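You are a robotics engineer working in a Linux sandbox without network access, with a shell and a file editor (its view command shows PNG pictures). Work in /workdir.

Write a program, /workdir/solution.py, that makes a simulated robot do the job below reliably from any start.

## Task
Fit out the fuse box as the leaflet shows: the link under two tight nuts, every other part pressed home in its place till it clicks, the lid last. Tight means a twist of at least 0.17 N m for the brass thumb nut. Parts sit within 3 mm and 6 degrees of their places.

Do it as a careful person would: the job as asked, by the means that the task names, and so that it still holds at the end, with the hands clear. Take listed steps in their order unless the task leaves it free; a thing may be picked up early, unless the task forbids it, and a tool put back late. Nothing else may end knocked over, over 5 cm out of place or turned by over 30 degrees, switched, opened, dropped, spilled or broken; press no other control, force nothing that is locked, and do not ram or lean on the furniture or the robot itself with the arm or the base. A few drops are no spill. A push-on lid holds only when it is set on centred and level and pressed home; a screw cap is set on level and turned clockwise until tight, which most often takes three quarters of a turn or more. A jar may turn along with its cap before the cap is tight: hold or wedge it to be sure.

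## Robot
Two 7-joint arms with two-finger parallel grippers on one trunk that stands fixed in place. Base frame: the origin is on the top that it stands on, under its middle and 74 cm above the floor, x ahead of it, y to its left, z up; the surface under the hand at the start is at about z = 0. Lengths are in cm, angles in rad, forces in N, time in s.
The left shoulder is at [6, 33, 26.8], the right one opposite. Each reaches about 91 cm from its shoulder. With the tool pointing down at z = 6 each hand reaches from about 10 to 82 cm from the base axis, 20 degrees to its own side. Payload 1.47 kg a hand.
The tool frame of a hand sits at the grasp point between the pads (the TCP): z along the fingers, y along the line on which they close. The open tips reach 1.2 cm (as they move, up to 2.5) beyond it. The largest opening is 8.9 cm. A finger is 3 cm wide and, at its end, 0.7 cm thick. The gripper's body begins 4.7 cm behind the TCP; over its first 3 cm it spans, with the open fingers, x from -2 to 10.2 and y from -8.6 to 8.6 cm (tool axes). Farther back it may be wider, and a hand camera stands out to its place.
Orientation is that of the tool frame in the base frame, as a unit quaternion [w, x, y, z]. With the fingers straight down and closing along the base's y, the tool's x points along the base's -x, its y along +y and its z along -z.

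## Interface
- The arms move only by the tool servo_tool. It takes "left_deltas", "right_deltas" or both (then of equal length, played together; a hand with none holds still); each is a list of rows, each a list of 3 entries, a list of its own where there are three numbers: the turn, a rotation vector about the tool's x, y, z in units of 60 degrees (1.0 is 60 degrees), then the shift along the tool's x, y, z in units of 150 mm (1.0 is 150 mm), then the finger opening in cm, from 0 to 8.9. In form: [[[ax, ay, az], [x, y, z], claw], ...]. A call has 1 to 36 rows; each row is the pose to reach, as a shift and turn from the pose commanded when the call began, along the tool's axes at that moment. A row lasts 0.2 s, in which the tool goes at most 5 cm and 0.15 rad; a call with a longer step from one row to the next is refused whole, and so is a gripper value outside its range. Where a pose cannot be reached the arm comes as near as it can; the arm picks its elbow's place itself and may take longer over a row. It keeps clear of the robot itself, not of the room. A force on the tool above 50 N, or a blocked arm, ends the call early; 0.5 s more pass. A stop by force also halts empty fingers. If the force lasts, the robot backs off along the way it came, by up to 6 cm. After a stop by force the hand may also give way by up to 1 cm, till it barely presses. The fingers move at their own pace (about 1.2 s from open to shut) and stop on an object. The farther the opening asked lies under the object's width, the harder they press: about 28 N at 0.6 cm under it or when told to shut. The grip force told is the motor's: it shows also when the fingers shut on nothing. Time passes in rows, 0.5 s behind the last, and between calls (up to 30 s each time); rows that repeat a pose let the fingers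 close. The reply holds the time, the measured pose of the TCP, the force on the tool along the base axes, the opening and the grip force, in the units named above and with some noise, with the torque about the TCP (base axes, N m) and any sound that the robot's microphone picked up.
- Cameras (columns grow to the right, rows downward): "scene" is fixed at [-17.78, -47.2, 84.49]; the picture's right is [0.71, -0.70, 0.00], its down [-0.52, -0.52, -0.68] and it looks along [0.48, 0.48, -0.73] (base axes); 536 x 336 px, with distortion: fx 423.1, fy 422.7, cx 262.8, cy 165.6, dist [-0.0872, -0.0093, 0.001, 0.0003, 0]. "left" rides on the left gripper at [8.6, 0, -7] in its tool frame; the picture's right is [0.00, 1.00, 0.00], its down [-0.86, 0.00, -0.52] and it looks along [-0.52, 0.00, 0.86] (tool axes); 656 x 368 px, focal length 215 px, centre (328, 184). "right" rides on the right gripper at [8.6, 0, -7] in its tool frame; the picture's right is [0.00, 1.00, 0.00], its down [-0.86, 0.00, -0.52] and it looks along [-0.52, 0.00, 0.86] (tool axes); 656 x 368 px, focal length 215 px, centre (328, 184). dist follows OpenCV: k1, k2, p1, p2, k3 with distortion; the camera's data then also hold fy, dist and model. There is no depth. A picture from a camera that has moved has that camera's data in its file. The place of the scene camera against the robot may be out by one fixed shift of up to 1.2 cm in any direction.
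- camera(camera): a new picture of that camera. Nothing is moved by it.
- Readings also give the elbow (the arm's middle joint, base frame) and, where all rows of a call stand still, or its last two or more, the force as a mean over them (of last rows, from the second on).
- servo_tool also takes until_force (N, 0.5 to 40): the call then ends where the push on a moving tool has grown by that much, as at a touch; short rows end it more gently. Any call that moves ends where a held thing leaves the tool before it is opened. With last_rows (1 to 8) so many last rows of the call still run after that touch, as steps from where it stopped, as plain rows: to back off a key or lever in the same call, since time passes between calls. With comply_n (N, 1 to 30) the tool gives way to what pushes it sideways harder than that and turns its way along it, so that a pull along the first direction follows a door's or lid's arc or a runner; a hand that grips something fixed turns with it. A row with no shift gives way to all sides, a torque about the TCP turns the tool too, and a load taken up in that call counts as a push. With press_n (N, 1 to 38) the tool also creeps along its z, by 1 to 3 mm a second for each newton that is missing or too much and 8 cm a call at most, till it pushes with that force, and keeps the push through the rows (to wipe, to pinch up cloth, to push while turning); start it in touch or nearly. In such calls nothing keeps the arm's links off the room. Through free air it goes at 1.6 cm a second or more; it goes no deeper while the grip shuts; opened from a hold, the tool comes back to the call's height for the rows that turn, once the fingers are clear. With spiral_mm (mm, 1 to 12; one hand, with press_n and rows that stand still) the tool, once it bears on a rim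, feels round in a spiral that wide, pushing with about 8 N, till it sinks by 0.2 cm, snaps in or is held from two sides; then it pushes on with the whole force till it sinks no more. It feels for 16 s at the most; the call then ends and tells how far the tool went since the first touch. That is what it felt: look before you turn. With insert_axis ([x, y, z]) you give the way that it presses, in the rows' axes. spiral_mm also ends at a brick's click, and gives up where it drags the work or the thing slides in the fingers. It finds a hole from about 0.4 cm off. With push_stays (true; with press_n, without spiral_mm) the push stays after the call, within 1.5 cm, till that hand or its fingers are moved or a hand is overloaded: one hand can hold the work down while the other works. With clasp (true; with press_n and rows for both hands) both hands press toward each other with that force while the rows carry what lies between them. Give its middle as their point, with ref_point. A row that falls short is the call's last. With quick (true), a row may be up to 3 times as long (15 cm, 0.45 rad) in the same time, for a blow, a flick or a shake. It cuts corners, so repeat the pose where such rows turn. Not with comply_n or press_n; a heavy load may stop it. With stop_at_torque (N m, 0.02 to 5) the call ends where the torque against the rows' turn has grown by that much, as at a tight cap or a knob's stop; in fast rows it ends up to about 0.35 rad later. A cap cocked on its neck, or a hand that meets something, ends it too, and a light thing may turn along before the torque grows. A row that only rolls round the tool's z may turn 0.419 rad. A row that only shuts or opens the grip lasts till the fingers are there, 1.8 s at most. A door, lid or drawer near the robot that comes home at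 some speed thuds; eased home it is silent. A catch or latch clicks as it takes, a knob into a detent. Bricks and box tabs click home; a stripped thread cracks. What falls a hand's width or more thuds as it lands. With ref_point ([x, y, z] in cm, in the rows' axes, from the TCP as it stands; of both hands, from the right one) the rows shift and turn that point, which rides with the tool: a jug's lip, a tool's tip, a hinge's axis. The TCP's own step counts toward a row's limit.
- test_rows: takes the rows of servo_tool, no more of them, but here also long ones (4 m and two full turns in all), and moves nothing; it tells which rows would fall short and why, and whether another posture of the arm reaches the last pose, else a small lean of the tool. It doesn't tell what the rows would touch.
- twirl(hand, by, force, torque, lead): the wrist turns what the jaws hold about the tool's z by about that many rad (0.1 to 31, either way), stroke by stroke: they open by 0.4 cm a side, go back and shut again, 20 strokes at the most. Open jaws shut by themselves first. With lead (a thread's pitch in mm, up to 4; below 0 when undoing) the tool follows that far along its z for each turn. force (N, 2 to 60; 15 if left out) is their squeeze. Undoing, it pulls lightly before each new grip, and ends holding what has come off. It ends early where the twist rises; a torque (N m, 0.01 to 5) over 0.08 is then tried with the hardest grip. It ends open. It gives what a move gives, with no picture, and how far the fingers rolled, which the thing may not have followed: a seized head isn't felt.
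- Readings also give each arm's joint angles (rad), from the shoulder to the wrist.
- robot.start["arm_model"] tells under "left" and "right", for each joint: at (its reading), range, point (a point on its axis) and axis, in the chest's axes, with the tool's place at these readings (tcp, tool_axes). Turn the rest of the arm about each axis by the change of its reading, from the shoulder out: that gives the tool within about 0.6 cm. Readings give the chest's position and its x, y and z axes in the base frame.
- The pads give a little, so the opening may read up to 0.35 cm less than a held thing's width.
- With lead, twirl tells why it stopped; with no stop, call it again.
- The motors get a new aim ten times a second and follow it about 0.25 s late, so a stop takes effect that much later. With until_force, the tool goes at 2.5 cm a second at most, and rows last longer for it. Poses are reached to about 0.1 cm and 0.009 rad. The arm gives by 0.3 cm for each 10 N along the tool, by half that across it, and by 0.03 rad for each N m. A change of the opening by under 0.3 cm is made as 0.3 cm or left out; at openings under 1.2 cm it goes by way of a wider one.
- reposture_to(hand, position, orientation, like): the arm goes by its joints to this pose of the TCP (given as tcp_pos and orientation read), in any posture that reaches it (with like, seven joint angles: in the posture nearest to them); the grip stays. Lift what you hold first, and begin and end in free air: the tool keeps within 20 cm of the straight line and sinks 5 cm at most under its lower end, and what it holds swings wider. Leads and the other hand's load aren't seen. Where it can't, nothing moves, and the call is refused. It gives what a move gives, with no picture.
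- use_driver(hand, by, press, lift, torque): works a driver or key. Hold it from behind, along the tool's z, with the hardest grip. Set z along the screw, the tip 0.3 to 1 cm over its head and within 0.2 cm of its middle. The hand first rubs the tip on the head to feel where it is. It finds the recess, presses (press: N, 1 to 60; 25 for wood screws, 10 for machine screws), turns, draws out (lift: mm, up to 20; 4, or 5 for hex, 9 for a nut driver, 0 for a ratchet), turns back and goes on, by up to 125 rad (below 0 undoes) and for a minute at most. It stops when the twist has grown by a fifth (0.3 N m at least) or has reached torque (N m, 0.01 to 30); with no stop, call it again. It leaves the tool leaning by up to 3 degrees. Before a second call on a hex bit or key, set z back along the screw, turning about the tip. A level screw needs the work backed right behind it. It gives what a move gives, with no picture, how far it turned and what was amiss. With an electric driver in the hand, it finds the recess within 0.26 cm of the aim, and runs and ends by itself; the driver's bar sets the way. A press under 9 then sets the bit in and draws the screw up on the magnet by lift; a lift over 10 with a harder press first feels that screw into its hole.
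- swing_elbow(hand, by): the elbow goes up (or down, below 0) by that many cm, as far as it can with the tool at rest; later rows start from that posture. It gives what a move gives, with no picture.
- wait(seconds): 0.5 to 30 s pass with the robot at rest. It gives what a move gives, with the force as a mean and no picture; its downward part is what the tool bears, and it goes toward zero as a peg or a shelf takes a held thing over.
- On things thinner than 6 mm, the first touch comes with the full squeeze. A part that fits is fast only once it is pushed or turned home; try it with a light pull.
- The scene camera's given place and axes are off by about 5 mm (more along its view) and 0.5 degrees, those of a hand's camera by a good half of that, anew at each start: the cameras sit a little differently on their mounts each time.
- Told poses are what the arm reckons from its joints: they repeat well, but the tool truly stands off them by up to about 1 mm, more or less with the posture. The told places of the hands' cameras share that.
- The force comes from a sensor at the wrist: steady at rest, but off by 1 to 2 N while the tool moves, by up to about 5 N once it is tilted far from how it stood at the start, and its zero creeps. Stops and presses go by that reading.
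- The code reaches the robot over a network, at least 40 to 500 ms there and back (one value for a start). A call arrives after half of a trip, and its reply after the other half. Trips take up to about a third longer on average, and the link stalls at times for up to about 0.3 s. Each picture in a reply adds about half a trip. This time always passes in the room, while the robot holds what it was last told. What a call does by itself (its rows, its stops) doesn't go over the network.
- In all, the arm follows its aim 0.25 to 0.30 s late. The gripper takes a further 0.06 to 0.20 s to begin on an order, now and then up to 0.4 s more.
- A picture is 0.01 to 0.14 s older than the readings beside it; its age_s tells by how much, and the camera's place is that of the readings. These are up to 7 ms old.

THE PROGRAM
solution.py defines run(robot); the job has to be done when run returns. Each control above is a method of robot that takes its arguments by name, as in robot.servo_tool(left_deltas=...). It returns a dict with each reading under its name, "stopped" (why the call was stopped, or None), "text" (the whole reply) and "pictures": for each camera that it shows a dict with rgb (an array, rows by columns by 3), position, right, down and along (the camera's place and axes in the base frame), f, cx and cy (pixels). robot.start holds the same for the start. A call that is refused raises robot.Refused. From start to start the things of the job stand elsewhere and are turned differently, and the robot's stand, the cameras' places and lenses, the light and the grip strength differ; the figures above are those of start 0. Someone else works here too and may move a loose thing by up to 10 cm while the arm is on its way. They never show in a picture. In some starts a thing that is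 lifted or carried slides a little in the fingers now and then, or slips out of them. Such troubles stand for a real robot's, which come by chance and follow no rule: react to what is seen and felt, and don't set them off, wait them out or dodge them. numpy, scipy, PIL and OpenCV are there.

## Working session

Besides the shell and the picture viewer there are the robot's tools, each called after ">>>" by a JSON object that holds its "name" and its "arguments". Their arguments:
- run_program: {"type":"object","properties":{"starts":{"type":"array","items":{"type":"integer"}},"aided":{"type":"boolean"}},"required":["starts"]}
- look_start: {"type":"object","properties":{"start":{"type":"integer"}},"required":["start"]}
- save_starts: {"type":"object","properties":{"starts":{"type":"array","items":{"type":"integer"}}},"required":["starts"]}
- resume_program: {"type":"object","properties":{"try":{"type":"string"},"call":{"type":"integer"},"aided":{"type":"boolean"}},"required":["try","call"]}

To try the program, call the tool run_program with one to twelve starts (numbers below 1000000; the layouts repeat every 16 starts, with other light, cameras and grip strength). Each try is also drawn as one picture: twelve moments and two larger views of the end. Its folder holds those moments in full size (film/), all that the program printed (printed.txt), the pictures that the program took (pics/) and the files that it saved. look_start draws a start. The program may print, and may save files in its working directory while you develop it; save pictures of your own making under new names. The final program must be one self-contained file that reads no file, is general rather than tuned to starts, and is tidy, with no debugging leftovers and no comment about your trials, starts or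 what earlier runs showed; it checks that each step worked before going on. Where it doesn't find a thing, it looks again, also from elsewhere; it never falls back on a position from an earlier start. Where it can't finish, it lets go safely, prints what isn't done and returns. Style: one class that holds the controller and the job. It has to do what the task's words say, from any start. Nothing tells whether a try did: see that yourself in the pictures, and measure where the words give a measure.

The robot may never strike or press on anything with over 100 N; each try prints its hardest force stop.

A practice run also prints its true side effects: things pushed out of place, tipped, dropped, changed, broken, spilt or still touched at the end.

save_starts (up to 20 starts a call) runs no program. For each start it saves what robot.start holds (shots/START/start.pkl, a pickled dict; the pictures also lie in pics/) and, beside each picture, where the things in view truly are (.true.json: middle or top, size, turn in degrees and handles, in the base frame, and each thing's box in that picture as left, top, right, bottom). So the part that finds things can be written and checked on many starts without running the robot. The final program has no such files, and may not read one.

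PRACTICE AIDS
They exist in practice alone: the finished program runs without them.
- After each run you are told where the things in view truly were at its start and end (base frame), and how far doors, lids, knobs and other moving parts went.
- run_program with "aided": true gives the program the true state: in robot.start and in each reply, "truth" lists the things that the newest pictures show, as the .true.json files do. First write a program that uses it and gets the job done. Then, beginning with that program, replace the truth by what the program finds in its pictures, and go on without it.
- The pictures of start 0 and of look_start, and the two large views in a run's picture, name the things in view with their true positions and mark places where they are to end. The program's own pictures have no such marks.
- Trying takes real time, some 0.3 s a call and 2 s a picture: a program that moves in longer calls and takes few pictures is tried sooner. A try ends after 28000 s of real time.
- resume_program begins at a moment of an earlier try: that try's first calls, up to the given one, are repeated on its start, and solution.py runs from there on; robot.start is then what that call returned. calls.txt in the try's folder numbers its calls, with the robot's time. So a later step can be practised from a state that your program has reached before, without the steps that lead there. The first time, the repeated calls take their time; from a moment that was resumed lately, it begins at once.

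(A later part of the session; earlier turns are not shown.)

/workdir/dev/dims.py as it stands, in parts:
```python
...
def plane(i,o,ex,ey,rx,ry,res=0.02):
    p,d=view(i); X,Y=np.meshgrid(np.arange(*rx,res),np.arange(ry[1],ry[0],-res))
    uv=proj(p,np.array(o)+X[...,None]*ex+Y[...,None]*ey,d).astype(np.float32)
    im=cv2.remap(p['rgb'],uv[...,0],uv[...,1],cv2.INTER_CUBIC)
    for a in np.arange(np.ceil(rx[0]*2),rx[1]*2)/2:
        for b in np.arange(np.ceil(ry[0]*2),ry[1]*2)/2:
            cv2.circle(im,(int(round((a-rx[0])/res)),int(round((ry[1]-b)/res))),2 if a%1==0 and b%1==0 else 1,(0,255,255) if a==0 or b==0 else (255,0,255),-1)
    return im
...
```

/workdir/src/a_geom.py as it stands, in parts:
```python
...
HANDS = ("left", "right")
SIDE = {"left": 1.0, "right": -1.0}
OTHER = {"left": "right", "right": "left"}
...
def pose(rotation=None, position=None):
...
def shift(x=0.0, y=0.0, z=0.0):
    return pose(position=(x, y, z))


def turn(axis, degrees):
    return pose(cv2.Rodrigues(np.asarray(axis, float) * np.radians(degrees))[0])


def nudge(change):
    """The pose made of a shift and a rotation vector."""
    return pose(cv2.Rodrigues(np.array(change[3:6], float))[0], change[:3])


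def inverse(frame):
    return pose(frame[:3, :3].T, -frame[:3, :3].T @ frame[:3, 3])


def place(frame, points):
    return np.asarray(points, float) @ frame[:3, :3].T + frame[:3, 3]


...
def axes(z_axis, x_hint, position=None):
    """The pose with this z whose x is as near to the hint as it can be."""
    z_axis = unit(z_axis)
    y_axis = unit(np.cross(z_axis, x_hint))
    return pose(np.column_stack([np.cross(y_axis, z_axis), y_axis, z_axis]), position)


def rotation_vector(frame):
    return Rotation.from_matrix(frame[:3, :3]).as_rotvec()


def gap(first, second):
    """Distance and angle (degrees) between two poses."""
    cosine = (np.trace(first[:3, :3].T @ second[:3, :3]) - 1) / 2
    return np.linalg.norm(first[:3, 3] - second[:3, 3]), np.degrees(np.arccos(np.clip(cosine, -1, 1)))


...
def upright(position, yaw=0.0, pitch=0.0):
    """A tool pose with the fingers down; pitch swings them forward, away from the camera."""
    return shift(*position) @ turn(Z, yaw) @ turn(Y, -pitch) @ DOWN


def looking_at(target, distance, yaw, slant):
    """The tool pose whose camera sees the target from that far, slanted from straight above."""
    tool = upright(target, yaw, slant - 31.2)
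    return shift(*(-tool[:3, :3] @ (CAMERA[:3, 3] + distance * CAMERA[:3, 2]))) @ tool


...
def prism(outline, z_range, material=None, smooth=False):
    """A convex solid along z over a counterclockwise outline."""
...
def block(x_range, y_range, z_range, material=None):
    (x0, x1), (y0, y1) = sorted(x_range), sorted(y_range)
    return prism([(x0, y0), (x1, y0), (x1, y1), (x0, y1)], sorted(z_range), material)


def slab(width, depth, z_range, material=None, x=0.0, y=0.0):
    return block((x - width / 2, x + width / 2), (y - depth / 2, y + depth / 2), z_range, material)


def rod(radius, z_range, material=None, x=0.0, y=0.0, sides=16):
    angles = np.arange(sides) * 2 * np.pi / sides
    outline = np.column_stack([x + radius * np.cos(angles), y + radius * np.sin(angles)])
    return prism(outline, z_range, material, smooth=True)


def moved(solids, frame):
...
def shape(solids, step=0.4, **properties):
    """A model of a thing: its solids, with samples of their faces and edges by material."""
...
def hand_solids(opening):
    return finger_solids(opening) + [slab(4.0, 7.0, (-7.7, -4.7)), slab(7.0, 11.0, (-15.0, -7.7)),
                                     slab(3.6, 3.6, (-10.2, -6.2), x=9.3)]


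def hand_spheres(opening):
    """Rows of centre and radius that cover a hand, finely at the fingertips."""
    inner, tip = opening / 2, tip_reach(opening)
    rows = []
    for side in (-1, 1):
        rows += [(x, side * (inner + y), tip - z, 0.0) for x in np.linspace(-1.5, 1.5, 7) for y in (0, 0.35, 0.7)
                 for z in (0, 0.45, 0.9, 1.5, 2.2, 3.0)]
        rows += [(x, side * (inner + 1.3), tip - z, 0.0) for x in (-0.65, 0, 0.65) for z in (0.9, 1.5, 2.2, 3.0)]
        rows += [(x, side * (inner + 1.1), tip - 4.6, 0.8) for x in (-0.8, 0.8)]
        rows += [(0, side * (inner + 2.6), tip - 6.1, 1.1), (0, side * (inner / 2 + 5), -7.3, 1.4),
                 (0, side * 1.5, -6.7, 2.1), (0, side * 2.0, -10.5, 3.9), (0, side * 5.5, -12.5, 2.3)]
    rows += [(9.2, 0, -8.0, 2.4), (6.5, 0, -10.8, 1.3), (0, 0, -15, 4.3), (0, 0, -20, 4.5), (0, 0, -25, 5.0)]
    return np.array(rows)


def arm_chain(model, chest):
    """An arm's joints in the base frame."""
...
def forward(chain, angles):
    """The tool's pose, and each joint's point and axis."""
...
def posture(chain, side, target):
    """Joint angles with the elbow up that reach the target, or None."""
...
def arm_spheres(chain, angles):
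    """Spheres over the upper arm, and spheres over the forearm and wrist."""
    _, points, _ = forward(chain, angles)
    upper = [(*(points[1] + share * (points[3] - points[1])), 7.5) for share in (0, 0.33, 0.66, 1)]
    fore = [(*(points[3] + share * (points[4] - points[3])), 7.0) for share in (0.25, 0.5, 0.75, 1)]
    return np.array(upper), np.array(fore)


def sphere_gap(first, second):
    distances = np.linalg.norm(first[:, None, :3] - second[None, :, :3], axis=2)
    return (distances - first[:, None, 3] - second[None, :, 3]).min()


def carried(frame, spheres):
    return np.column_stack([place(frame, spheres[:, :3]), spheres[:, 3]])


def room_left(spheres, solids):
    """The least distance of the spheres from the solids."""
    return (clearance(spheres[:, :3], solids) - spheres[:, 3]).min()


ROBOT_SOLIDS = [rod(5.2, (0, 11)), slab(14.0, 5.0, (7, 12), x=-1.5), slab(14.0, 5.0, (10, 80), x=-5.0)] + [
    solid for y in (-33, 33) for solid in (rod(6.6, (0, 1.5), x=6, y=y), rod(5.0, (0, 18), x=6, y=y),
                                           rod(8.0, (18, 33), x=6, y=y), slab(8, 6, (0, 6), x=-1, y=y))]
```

View /workdir/v/a.png

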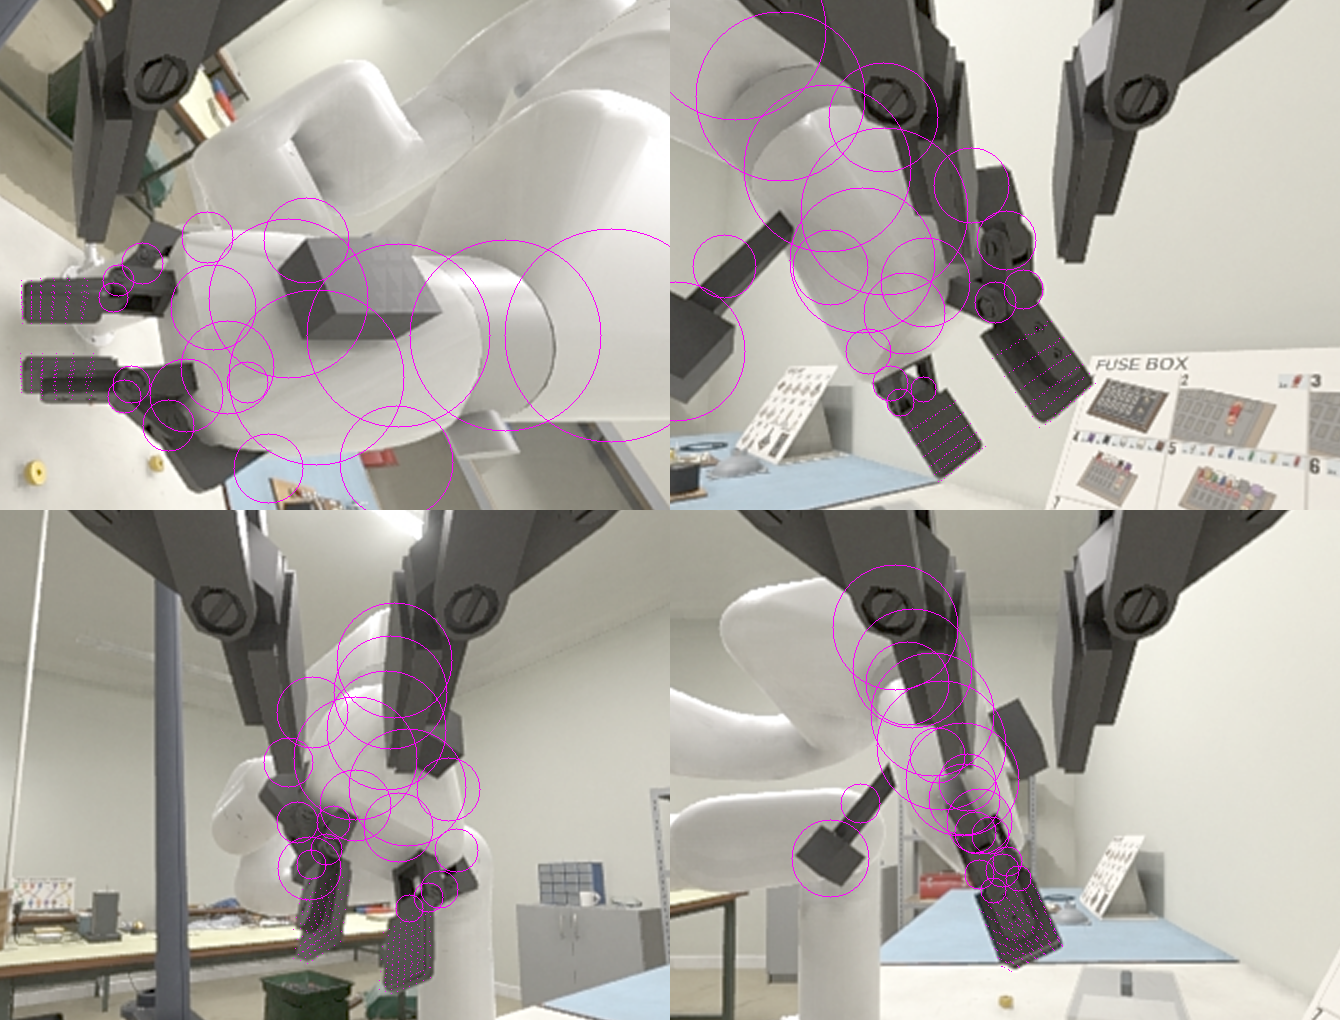

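```bash
cd /workdir/src; python3 - <<'E'
s=open('a_geom.py').read()
s=s.replace("""(0, side * (inner / 2 + 5), -7.3, 1.4),
                 (0, side * 1.5, -6.7, 2.1), (0, side * 2.0, -10.5, 3.9), (0, side * 5.5, -12.5, 2.3)]
    rows += [(9.2, 0, -8.0, 2.4), (6.5, 0, -10.8, 1.3), (0, 0, -15, 4.3), (0, 0, -20, 4.5), (0, 0, -25, 5.0)]""",
"""(0, side * (inner / 2 + 5), -6.8, 1.8),
                 (0, side * 1.5, -6.7, 2.1), (0, side * 2.0, -10.5, 3.9), (0, side * 5.0, -16.5, 2.0)]
    rows += [(9.2, 0, -8.0, 2.4), (6.5, 0, -10.8, 1.3), (-5.2, 0, -10.5, 2.4),
             (0, 0, -15, 4.3), (0, 0, -20, 4.5), (0, 0, -25, 5.0)]""")
open('a_geom.py','w').write(s)
E
cat > b_models.py <<'E'
# ------------------------------------------------------------------- the box and its parts

FLOOR = 3.53
FUSE_SOCKETS = [(x, 8.8 - 2.4 * i) for x in (0.3, -4.5) for i in range(6)]
RELAY_SOCKETS = [(4.7, 8.0 - 4.0 * i) for i in range(5)]
STUDS = [(0.5, -7.45), (-4.5, -7.45)]
SLOTS = np.array([(x, y, FLOOR, 1.3) for x, y in FUSE_SOCKETS]
                 + [(x, y + side, FLOOR, 1.1) for x, y in RELAY_SOCKETS for side in (-0.8, 0.8)])
BOX_SOLIDS = [slab(18.0, 24.9, (0, 0.8), "plate"), slab(14.8, 21.1, (0, 2.45), "dark"),
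              slab(13.8, 20.0, (0, 3.5), "dark"), block((-6.3, 6.5), (-4.1, 9.8), (0, 4.1), "dark"),
              block((2.9, 6.5), (-9.8, 9.8), (0, 4.1), "dark")] + [
    solid for x, y in STUDS for solid in (rod(0.85, (0, 4.45), "dark", x, y), rod(0.3, (0, 6.15), "gold", x, y))]
RACK_SOLIDS = [block((-9.1, 0.85), (-34.5, -17), (0, 1.65), "cream"), block((6.75, 11.05), (-38, -17), (0, 1.65), "cream")]
LEAFLET_SOLIDS = moved([prism([(0, 0), (20, 0), (18, 33)], (-22.5, 22.5), "paper")], shift(18.5, 0, 0) @ turn(X, 90))


E
cat > c_views.py <<'E'
# -------------------------------------------------------------------------------- pictures

def project(view, points):
    """Pixel columns and rows of points; points behind the camera fall far outside."""
    local = (np.asarray(points, float) - view.frame[:3, 3]) @ view.frame[:3, :3]
    depth = local[..., 2:]
    return np.where(depth > 0.5, local[..., :2] / np.maximum(depth, 0.5) * view.focal + view.centre, -999.0)


def on_level(view, pixels, height):
    """Where the rays of pixels meet a level plane."""
    flat = (np.asarray(pixels, float) - view.centre) / view.focal
    rays = np.concatenate([flat, np.ones_like(flat[..., :1])], -1) @ view.frame[:3, :3].T
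    eye = view.frame[:3, 3]
    return eye + rays * ((height - eye[2]) / np.minimum(rays[..., 2:], -1e-3))


def lookup(image, pixels):
    """The image at a grid of pixels, interpolated; 0 outside."""
    return cv2.remap(image, pixels.astype(np.float32), None, cv2.INTER_LINEAR)


def paint(canvas, view, solids, value, grow=0):
    for solid in solids:
        local = place(inverse(view.frame), solid.corners)
        if local[:, 2].max() < 1:
            continue
        front, back = local[local[:, 2] >= 1], local[local[:, 2] < 1]
        share = (front[:, None, 2:] - 1) / (front[:, None, 2:] - back[None, :, 2:])
        local = np.vstack([front, (front[:, None] + share * (back[None] - front[:, None])).reshape(-1, 3)])
        pixels = local[:, :2] / local[:, 2:] * view.focal + view.centre
        hull = cv2.convexHull(np.round(pixels * 4).astype(np.int32))
        cv2.fillConvexPoly(canvas, hull, value, shift=2)
        if grow:
            cv2.polylines(canvas, [hull], True, value, 2 * grow, shift=2)


def make_view(picture, hand, tool, opening):
    """A picture with its told place; the mask `open` leaves out the hand that carries the camera."""
    told = axes(picture["along"], picture["right"], picture["position"])
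    view = SimpleNamespace(rgb=picture["rgb"], hand=hand, tool=tool, opening=opening, told=told, frame=told,
                           focal=picture["f"], centre=np.array([picture["cx"], picture["cy"]]) - 0.5, maps={})
    view.open = np.ones(view.rgb.shape[:2], np.float32)
    paint(view.open, view, moved(hand_solids(opening)[:-1], tool), 0.0, grow=9)
    return view


def table_colour(views):
    """The colour of the bare, lit table as these pictures show it."""
    colours = []
    for view in views:
        rows, columns = np.nonzero(view.open[::6, ::6])
        spots = on_level(view, np.column_stack([columns, rows]) * 6, 0.0)
        near = (np.abs(spots[:, 0] - 30) < 20) & (np.abs(spots[:, 1]) < 45)
        colours.append(cv2.blur(view.rgb, (3, 3))[::6, ::6][rows[near], columns[near]])
    colours = np.vstack(colours).astype(float)
    brightness = colours.sum(1)
    low, high = np.percentile(brightness, (50, 85))
    return np.median(colours[(brightness >= low) & (brightness <= high)], axis=0).astype(np.float32)


def level_grid(frame, half_x, half_y, step):
    """Points on the x-y plane of a frame, with x along the rows."""
    xs, ys = (np.arange(-round(half / step), round(half / step) + 1) * step for half in (half_x, half_y))
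    grid = np.stack(np.broadcast_arrays(xs[:, None], ys[None, :], 0.0), -1)
    return place(frame, grid)


def mosaic(views, grid, feature):
    """The mean over the views of a feature image, at the points of a grid."""
    total, count = 0.0, 1e-3
    for view in views:
        pixels = project(view, grid)
        total = total + lookup(feature(view) * view.open, pixels)
        count = count + lookup(view.open, pixels)
    return (total / count).astype(np.float32)


def slot_distance(points, half_length):
    """How far points lie outside the gold frame of a slot at the origin."""
    return np.maximum(np.abs(points[..., 0]) - half_length, np.abs(points[..., 1]) - 0.2)


def locate_box(views):
    """The rough pose of the box, from its gold slots on a dark ground; None if it isn't seen."""
    def gold(view):
        yellow = view.tone[..., :2].mean(2) - view.tone[..., 2]
        return np.clip(yellow, 0, 0.25) * (cv2.blur(view.tone[..., 2], (9, 9)) < 0.4)

    step, middle = 0.2, shift(38, 0, FLOOR)
    grid = level_grid(middle, 30, 55, step)
    image = cv2.GaussianBlur(mosaic(views, grid, gold), (0, 0), 1.0)
    best = (0.35, None)
    for yaw in np.arange(-40, 40.1, 1.5):
        local = level_grid(turn(Z, -yaw), 9, 11, step)
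        bars = np.min([slot_distance(local - slot[:3], slot[3]) for slot in SLOTS], axis=0)
        pattern = cv2.GaussianBlur((bars < 0.1).astype(np.float32), (0, 0), 1.5)
        match = cv2.matchTemplate(image, pattern, cv2.TM_CCOEFF_NORMED)
        row, column = np.unravel_index(match.argmax(), match.shape)
        if match.max() > best[0]:
            x, y, _ = grid[row + pattern.shape[0] // 2, column + pattern.shape[1] // 2]
            best = (match.max(), shift(x, y) @ turn(Z, yaw))
    return best[1]


def measure_slots(view, box, reach):
    """The slots that the view shows clearly within reach of their expected places, and their pixels."""
    step = 0.04
    image = np.sqrt(view.rgb[..., :2].astype(np.float32).sum(2))
    matches = []
    for slot in SLOTS:
        pattern = np.exp(-(slot_distance(level_grid(np.eye(4), 1.6, 0.52, step), slot[3]) / 0.12) ** 2)
        grid = level_grid(box @ shift(*slot[:3]), 1.6 + reach, 0.52 + reach, step)
        matches.append(cv2.matchTemplate(lookup(image, project(view, grid)), pattern.astype(np.float32),
                                         cv2.TM_CCOEFF_NORMED))
    offsets = level_grid(np.eye(4), reach, reach, step)
    common = offsets.reshape(-1, 3)[cv2.GaussianBlur(np.sum(np.maximum(matches, 0), axis=0), (0, 0), 2).argmax()]
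    near = np.abs(offsets - common).max(2) < 0.35
    found, pixels = [], []
    for slot, match in zip(SLOTS, matches):
        peak = np.max(match * near)
        if peak > 0.55:
            weights = np.maximum(match - 0.9 * peak, 0) * near
            offset = np.tensordot(weights, offsets, 2) / weights.sum()
            found.append(slot[:3])
            pixels.append(project(view, place(box, slot[:3] + offset)))
    return np.reshape(found, (-1, 3)), np.reshape(pixels, (-1, 2))


def solve_mounts(views, sightings, box):
    """The box's pose, and for each hand its camera's error and the bias of its told place."""
    spread = np.r_[np.tile([0.3, 0.3, 0.5, 0.007, 0.007, 0.007, 0.06, 0.06, 0.06], 2), 2, 2, 0.05, 0.1,
                   np.tile([0.025, 0.025, 0.02, 0.0007, 0.0007, 0.0007], len(views))]

    def unpack(scaled):
        values = scaled * spread
        mounts = {hand: nudge(values[9 * i:9 * i + 6]) for i, hand in enumerate(HANDS)}
        biases = {hand: shift(*values[9 * i + 6:9 * i + 9]) for i, hand in enumerate(HANDS)}
        return box @ nudge([*values[18:21], 0, 0, values[21]]), mounts, biases, values[22:].reshape(-1, 6)

    def misses(scaled):
        frame, mounts, biases, wobbles = unpack(scaled)
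        rows = [scaled]
        for view, (slots, pixels), wobble in zip(views, sightings, wobbles):
            view.frame = biases[view.hand] @ view.told @ mounts[view.hand] @ nudge(wobble)
            rows.append((project(view, place(frame, slots)) - pixels).ravel() / 0.4)
        return np.concatenate(rows)

    solution = least_squares(misses, np.zeros(len(spread)), loss="soft_l1", max_nfev=25).x
    miss = np.median(np.abs(misses(solution)[len(spread):])) * 0.4
    return (*unpack(solution)[:3], miss)


E
cat > e_motion.py <<'E'
# --------------------------------------------------------------------------------- the job

WIDE = 8.9


class Setback(Exception):
    """A step didn't work out; the job looks again and tries anew."""


class FuseBoxJob:
    """Drives both arms through the leaflet's steps."""

    def __init__(self, robot):
        self.robot = robot
        self.readings = robot.start
        chest = np.array(robot.start["chest position"], float)
        self.chains = {hand: arm_chain(robot.start["arm_model"][hand], chest) for hand in HANDS}
        self.claw = {hand: self.opening(hand) for hand in HANDS}
        self.aim = dict.fromkeys(HANDS)
        self.mount = {hand: np.eye(4) for hand in HANDS}
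        self.bias = {hand: np.eye(4) for hand in HANDS}
        self.white = dict.fromkeys(HANDS)
        self.held = dict.fromkeys(HANDS)
        self.box = None
        self.fixtures = []
        self.loose = []
        self.seated = []

    # ---- readings

    def tool(self, hand):
        w, x, y, z = self.readings[hand + "_orientation"]
        return self.bias[hand] @ pose(Rotation.from_quat([x, y, z, w]).as_matrix(), self.readings[hand + "_tcp_pos"])

    def opening(self, hand):
        return float(np.clip(self.readings[hand + "_gripper_width"], 0.0, WIDE))

    def angles(self, hand):
        return np.array(self.readings[hand + "_joint angles"])

    def force(self, hand):
        return np.array(self.readings[hand + "_wrist_force"])

    def heard(self, *sounds):
        return any(sound in str(self.readings.get("heard", "")) for sound in sounds)

    def call(self, control, **arguments):
        try:
            self.readings = getattr(self.robot, control)(**arguments)
        except self.robot.Refused as refusal:
            raise Setback(f"{control} was refused: {refusal}") from refusal

    def picture(self, hand):
        picture = self.robot.camera(camera=hand)["pictures"][hand]
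        view = make_view(picture, hand, inverse(self.bias[hand]) @ self.tool(hand), self.opening(hand))
        view.tool = self.tool(hand)
        view.frame = self.bias[hand] @ view.told @ self.mount[hand]
        if self.white[hand] is None:
            self.white[hand] = table_colour([view])
        view.tone = view.rgb / self.white[hand]
        return view

    # ---- moving

    def rows(self, hand, target, step):
        """Rows that lead straight to the target, and the pose that they start from."""
        start = self.tool(hand)
        if self.aim[hand] is not None and gap(start, self.aim[hand])[0] < 0.25:
            start = self.aim[hand]
        change = inverse(start) @ target
        way, spin = change[:3, 3], rotation_vector(change)
        count = min(34, int(max(np.linalg.norm(way) / step, np.linalg.norm(spin) / 0.13)) + 1)
        return [[(spin * share / np.radians(60)).tolist(), (way * share / 15).tolist(), float(self.claw[hand])]
                for share in np.arange(1, count + 1) / count]

    def glide(self, hand, target, step=3.0, claw=None, **options):
        """Move in a straight line; tells whether the move ran to its end."""
        if claw is not None:
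            self.claw[hand] = claw
        self.call("servo_tool", **{hand + "_deltas": self.rows(hand, target, step)}, **options)
        whole = not self.readings["stopped"]
        self.aim[hand] = target if whole and "press_n" not in options else None
        return whole

    def stand(self, hand, count, **options):
        self.call("servo_tool", **{hand + "_deltas": [[[0, 0, 0], [0, 0, 0], float(self.claw[hand])]] * count},
                  **options)

    def grip(self, hand, claw):
        self.claw[hand] = claw
        self.stand(hand, 2)

    def obstacles(self, without=None):
        things = [thing for thing in self.loose + self.seated if thing is not without]
        return self.fixtures + [solid for thing in things for solid in moved([thing.shape.hull], thing.pose)]

    def load_spheres(self, hand):
        """Spheres over a hand and what it holds, in the tool's frame."""
        spheres = hand_spheres(self.opening(hand))
        held = self.held[hand]
        if held is not None:
            corners = place(held.pose, held.shape.hull.corners)
            spheres = np.vstack([spheres, np.column_stack([corners, np.zeros(len(corners))])])
        return spheres

    def arm_room(self, hand, angles, spheres, solids):
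        """The room that a posture leaves to the things, the table, and the robot itself."""
        spheres = carried(forward(self.chains[hand], angles)[0], spheres)
        upper, fore = arm_spheres(self.chains[hand], angles)
        other = OTHER[hand]
        bulk = np.vstack([*arm_spheres(self.chains[other], self.angles(other)),
                          carried(self.tool(other), hand_spheres(self.opening(other))[-20:])])
        outer = np.vstack([spheres, fore])
        return (min(room_left(outer, solids), (outer[:, 2] - outer[:, 3]).min()),
                min(room_left(outer, ROBOT_SOLIDS), sphere_gap(spheres[-20:], upper),
                    sphere_gap(np.vstack([outer[-24:], upper]), bulk)))

    def reach(self, hand, target, margin=1.0):
        """A posture in which the hand stands at the target with room to spare, or None."""
        angles = posture(self.chains[hand], SIDE[hand], target)
        if angles is None:
            return None
        things, own = self.arm_room(hand, angles, self.load_spheres(hand), self.obstacles())
        return angles if things > margin and own > 0.3 else None

    def sweep_is_free(self, hand, start, end):
        """Whether turning the joints evenly from one posture to another keeps clear of everything."""
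        spheres, solids = self.load_spheres(hand), self.obstacles()
        shares = np.linspace(0, 1, 4 + int(np.abs(end - start).max() / 0.2))
        rooms = np.array([self.arm_room(hand, start + share * (end - start), spheres, solids) for share in shares])
        return rooms[:, 0].min() > 3.5 and rooms[:, 1].min() > min(1.0, rooms[0, 1] - 0.3, rooms[-1, 1] - 0.3)

    def swing(self, hand, target, angles):
        told = inverse(self.bias[hand]) @ target
        x, y, z, w = Rotation.from_matrix(told[:3, :3]).as_quat()
        self.aim[hand] = None
        self.call("reposture_to", hand=hand, position=told[:3, 3].tolist(),
                  orientation=[float(w), float(x), float(y), float(z)], like=angles.tolist())
        if self.readings["stopped"] or gap(self.tool(hand), target)[0] > 0.6:
            raise Setback(f"the {hand} arm stopped on its way: {self.readings['stopped']}")
        self.aim[hand] = target

    def stations(self, hand, end):
        """Poses straight over, or over and nearer than, a pose, from which the arm may swing."""
        for back, up in ((0, 0), (0, 4), (0, 8), (5, 10), (0, 15), (12, 15)):
            station = shift(-back, 0, up) @ end
            angles = self.reach(hand, station, 3.6)
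            if angles is not None:
                yield station, angles

    def travel(self, hand, target):
        """Go to a pose in free air by a way that is clear."""
        here, now = self.tool(hand), self.angles(hand)
        if max(np.divide(gap(here, target), (0.3, 1.5))) < 1:
            return
        starts = [(here, now)] + [(station, now + angles - posture(self.chains[hand], SIDE[hand], here))
                                  for station, angles in self.stations(hand, here)
                                  if station[2, 3] > here[2, 3] and posture(self.chains[hand], SIDE[hand], here) is not None]
        ends = list(self.stations(hand, target))
        hub = upright((32, 24 * SIDE[hand], 28), 135 * SIDE[hand])
        hubs = [(hub, posture(self.chains[hand], SIDE[hand], hub))]
        routes = sorted(itertools.product(range(2), range(len(starts)), range(len(ends))), key=lambda r: (r[0], sum(r)))
        for detour, i, j in routes:
            stops = [starts[i], *hubs[:detour], ends[j]]
            if all(self.sweep_is_free(hand, a[1], b[1]) for a, b in zip(stops, stops[1:])):
                break
        else:
            raise Setback(f"no clear way for the {hand} arm")
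        if i and not self.glide(hand, stops[0][0]):
            raise Setback(f"the {hand} arm stopped on its way: {self.readings['stopped']}")
        for station, angles in stops[1:]:
            self.swing(hand, station, angles)
        if gap(stops[-1][0], target)[0] > 0.01 and not self.glide(hand, target):
            raise Setback(f"the {hand} arm stopped on its way: {self.readings['stopped']}")

    def park(self, hand):
        self.travel(hand, upright((30, 57 * SIDE[hand], 30), 180))

    def view_from(self, hand, target):
        """A picture from that tool pose, or None if the hand can't get there."""
        if self.reach(hand, target) is None:
            return None
        try:
            self.travel(hand, target)
        except Setback:
            return None
        return self.picture(hand)

    # ---- finding the box and calibrating the cameras

    def find_box(self):
        views = []
        for x, y, slant in ((36, 20, 18), (32, 34, 10), (30, 14, 30)):
            for hand in HANDS:
                view = self.view_from(hand, looking_at((x, y * SIDE[hand], 0), 38, 0, slant))
                views += [view] if view else []
            self.box = locate_box(views) if views else None
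            if self.box is not None:
                self.fixtures = moved(BOX_SOLIDS + RACK_SOLIDS + LEAFLET_SOLIDS, self.box)
                return views
        raise Setback("the fuse box isn't to be seen")

    def calibrate(self):
        """Look at the box from all sides to learn its place and how each camera sits on its hand."""
        views = []
        for hand in HANDS:
            self.park(OTHER[hand])
            for yaw, slant, distance in ((0, 10, 26), (0, 25, 18), (90, 25, 18), (180, 25, 18), (270, 20, 19),
                                         (180, 8, 22)):
                view = self.view_from(hand, self.box @ looking_at((0, 0, FLOOR), distance, yaw * SIDE[hand], slant))
                views += [view] if view else []
        for reach in (1.12, 0.48):
            sightings = [measure_slots(view, self.box, reach) for view in views]
            self.box, self.mount, self.bias, miss = solve_mounts(views, sightings, self.box)
        self.aim = dict.fromkeys(HANDS)
        for hand in HANDS:
            if miss > 0.5 or sum(len(slots) for view, (slots, _) in zip(views, sightings) if view.hand == hand) < 30:
                raise Setback("the cameras couldn't be calibrated on the box")
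        self.fixtures = moved(BOX_SOLIDS + RACK_SOLIDS + LEAFLET_SOLIDS, self.box)
        return views

E
cat > ../dev/gather1.py <<'E'

def run(robot):
    import pickle,time
    np.set_printoptions(precision=3,suppress=True,linewidth=200)
    j=FuseBoxJob(robot); D={}
    slim=lambda v:{k:x for k,x in vars(v).items() if k not in('tone','open','maps')}
    D['first']=[slim(v) for v in j.find_box()]; b0=j.box
    D['cal']=[slim(v) for v in j.calibrate()]
    D.update(box=j.box,mount=j.mount,bias=j.bias,white=j.white)
    T={}
    cam=robot.camera
    def pic(h):
        v=FuseBoxJob.picture(j,h); return v
    class R:
        Refused=robot.Refused; start=robot.start
        def __getattr__(s,n):
            def f(**k):
                r=getattr(robot,n)(**k)
                if n=='camera':
                    for t in r.get('truth',[]): T[(t['name'],tuple(t['centre']))]=dict(t,when=len(ALL))
                    ALL.append(r.get('truth'))
                return r
            return f
    ALL=[]; j.robot=R(); D['survey']=[]; D['close']=[]
    yb=j.box[1,3]; xb=j.box[0,3]
    for h in ('right','left'):
        j.park(OTHER[h]); s=SIDE[h]
        for x,y,yaw,sl in ((xb+13,yb+12*s,0,22),(xb+15,yb+38*s,0,15),(xb-7,yb+38*s,0,10),(xb-7,yb+12*s,0,10),(12,14*s,180,15),(14,52*s,180,15)):
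            v=j.view_from(h,looking_at((x,y,0),30,yaw,sl))
            if v: D['survey'].append(dict(slim(v),truth=ALL[-1]))
            else: print('skip',h,x,y)
    j.park('left')
    things=sorted(T.values(),key=lambda t:t['centre'][1]); prev='right'
    for t in things:
        h='left' if t['centre'][1]>-5 else 'right'
        if h!=prev: j.park(prev); prev=h
        vs=[]; y0=np.degrees(np.arctan2(t['centre'][1]-33*SIDE[h],t['centre'][0]-6))
        for yaw in (180,70,290,0,125,235):
            v=j.view_from(h,looking_at(t['centre'],16,y0+yaw,25))
            if v: vs.append(dict(slim(v),truth=ALL[-1]))
            if len(vs)==2: break
        D['close'].append((t,vs))
    pickle.dump(D,open('data.pkl','wb'))
    print('box',b0[:2,3],j.box[:3,3],np.degrees(rotation_vector(j.box)[2]),len(things),[len(c[1]) for c in D['close']])
    for h in HANDS: print(h,j.mount[h][:3,3],rotation_vector(j.mount[h]),j.bias[h][:3,3],j.white[h])
E
cat a_geom.py b_models.py c_views.py e_motion.py ../dev/gather1.py > ../solution.py; cd ..; python3 -c "import solution"
```

```text
(no output)
```

>>> {"name": "run_program", "arguments": {"starts": [3], "aided": true}}

```text
start 3: the program crashed; ended at 33 s after 18 calls; force stops 0; side effects: none; picture: runs/009_start3/film.png
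truly, at the start (base frame, cm): copper link middle [14.6, 21.2, 0.8], turned -102.0 degrees; brass thumb nut middle [32.6, 33.0, 0.8], turned 77.0 degrees; brass thumb nut middle [14.2, 29.7, 0.8], turned -92.0 degrees; brown relay middle [33.6, -1.7, 1.4], turned 65.0 degrees; white relay middle [48.6, 15.7, 1.4], turned -51.0 degrees; round flasher middle [53.3, -24.3, 1.4], turned -72.0 degrees; black relay middle [22.8, -13.9, 1.4], turned 65.0 degrees; purple relay middle [57.3, -14.4, 1.4], turned -102.0 degrees; red fuse middle [38.8, -17.7, 0.5], turned -20.0 degrees; yellow fuse middle [29.2, -29.5, 0.5], turned -60.0 degrees; green fuse middle [8.5, -10.8, 0.5], turned 94.0 degrees; blue fuse middle [18.6, 3.8, 0.5], turned 114.0 degrees; orange fuse middle [38.2, -27.9, 0.5], turned -82.0 degrees; green fuse middle [25.3, 6.7, 1.0], turned 180.0 degrees; orange fuse middle [10.9, 4.8, 0.5], turned -7.0 degrees; yellow fuse middle [21.6, 25.5, 0.5], turned -76.0 degrees
truly, at the end (base frame, cm): copper link middle [14.6, 21.2, 0.8], turned -102.0 degrees; brass thumb nut middle [32.6, 33.0, 0.8], turned 77.0 degrees; brass thumb nut middle [14.2, 29.7, 0.8], turned -92.0 degrees; brown relay middle [33.6, -1.7, 1.4], turned 65.0 degrees; white relay middle [48.6, 15.7, 1.4], turned -51.0 degrees; round flasher middle [53.3, -24.3, 1.4], turned -72.0 degrees; black relay middle [22.8, -13.9, 1.4], turned 65.0 degrees; purple relay middle [57.3, -14.4, 1.4], turned -102.0 degrees; red fuse middle [38.8, -17.7, 0.5], turned -20.0 degrees; yellow fuse middle [29.2, -29.5, 0.5], turned -60.0 degrees; green fuse middle [8.5, -10.8, 0.5], turned 94.0 degrees; blue fuse middle [18.6, 3.8, 0.5], turned 114.0 degrees; orange fuse middle [38.2, -27.9, 0.5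], turned -82.0 degrees; green fuse middle [25.3, 6.7, 1.0], turned 180.0 degrees; orange fuse middle [10.9, 4.8, 0.5], turned -7.0 degrees; yellow fuse middle [21.6, 25.5, 0.5], turned -76.0 degrees
  return _methods._mean(a, axis=axis, dtype=dtype,
  ret = ret.dtype.type(ret / rcount)
Traceback (most recent call last):
  File "solution.py", line 724, in run
    D['cal']=[slim(v) for v in j.calibrate()]
                               ~~~~~~~~~~~^^
  File "solution.py", line 713, in calibrate
    raise Setback("the cameras couldn't be calibrated on the box")
<run_path>.Setback: the cameras couldn't be calibrated on the box
```

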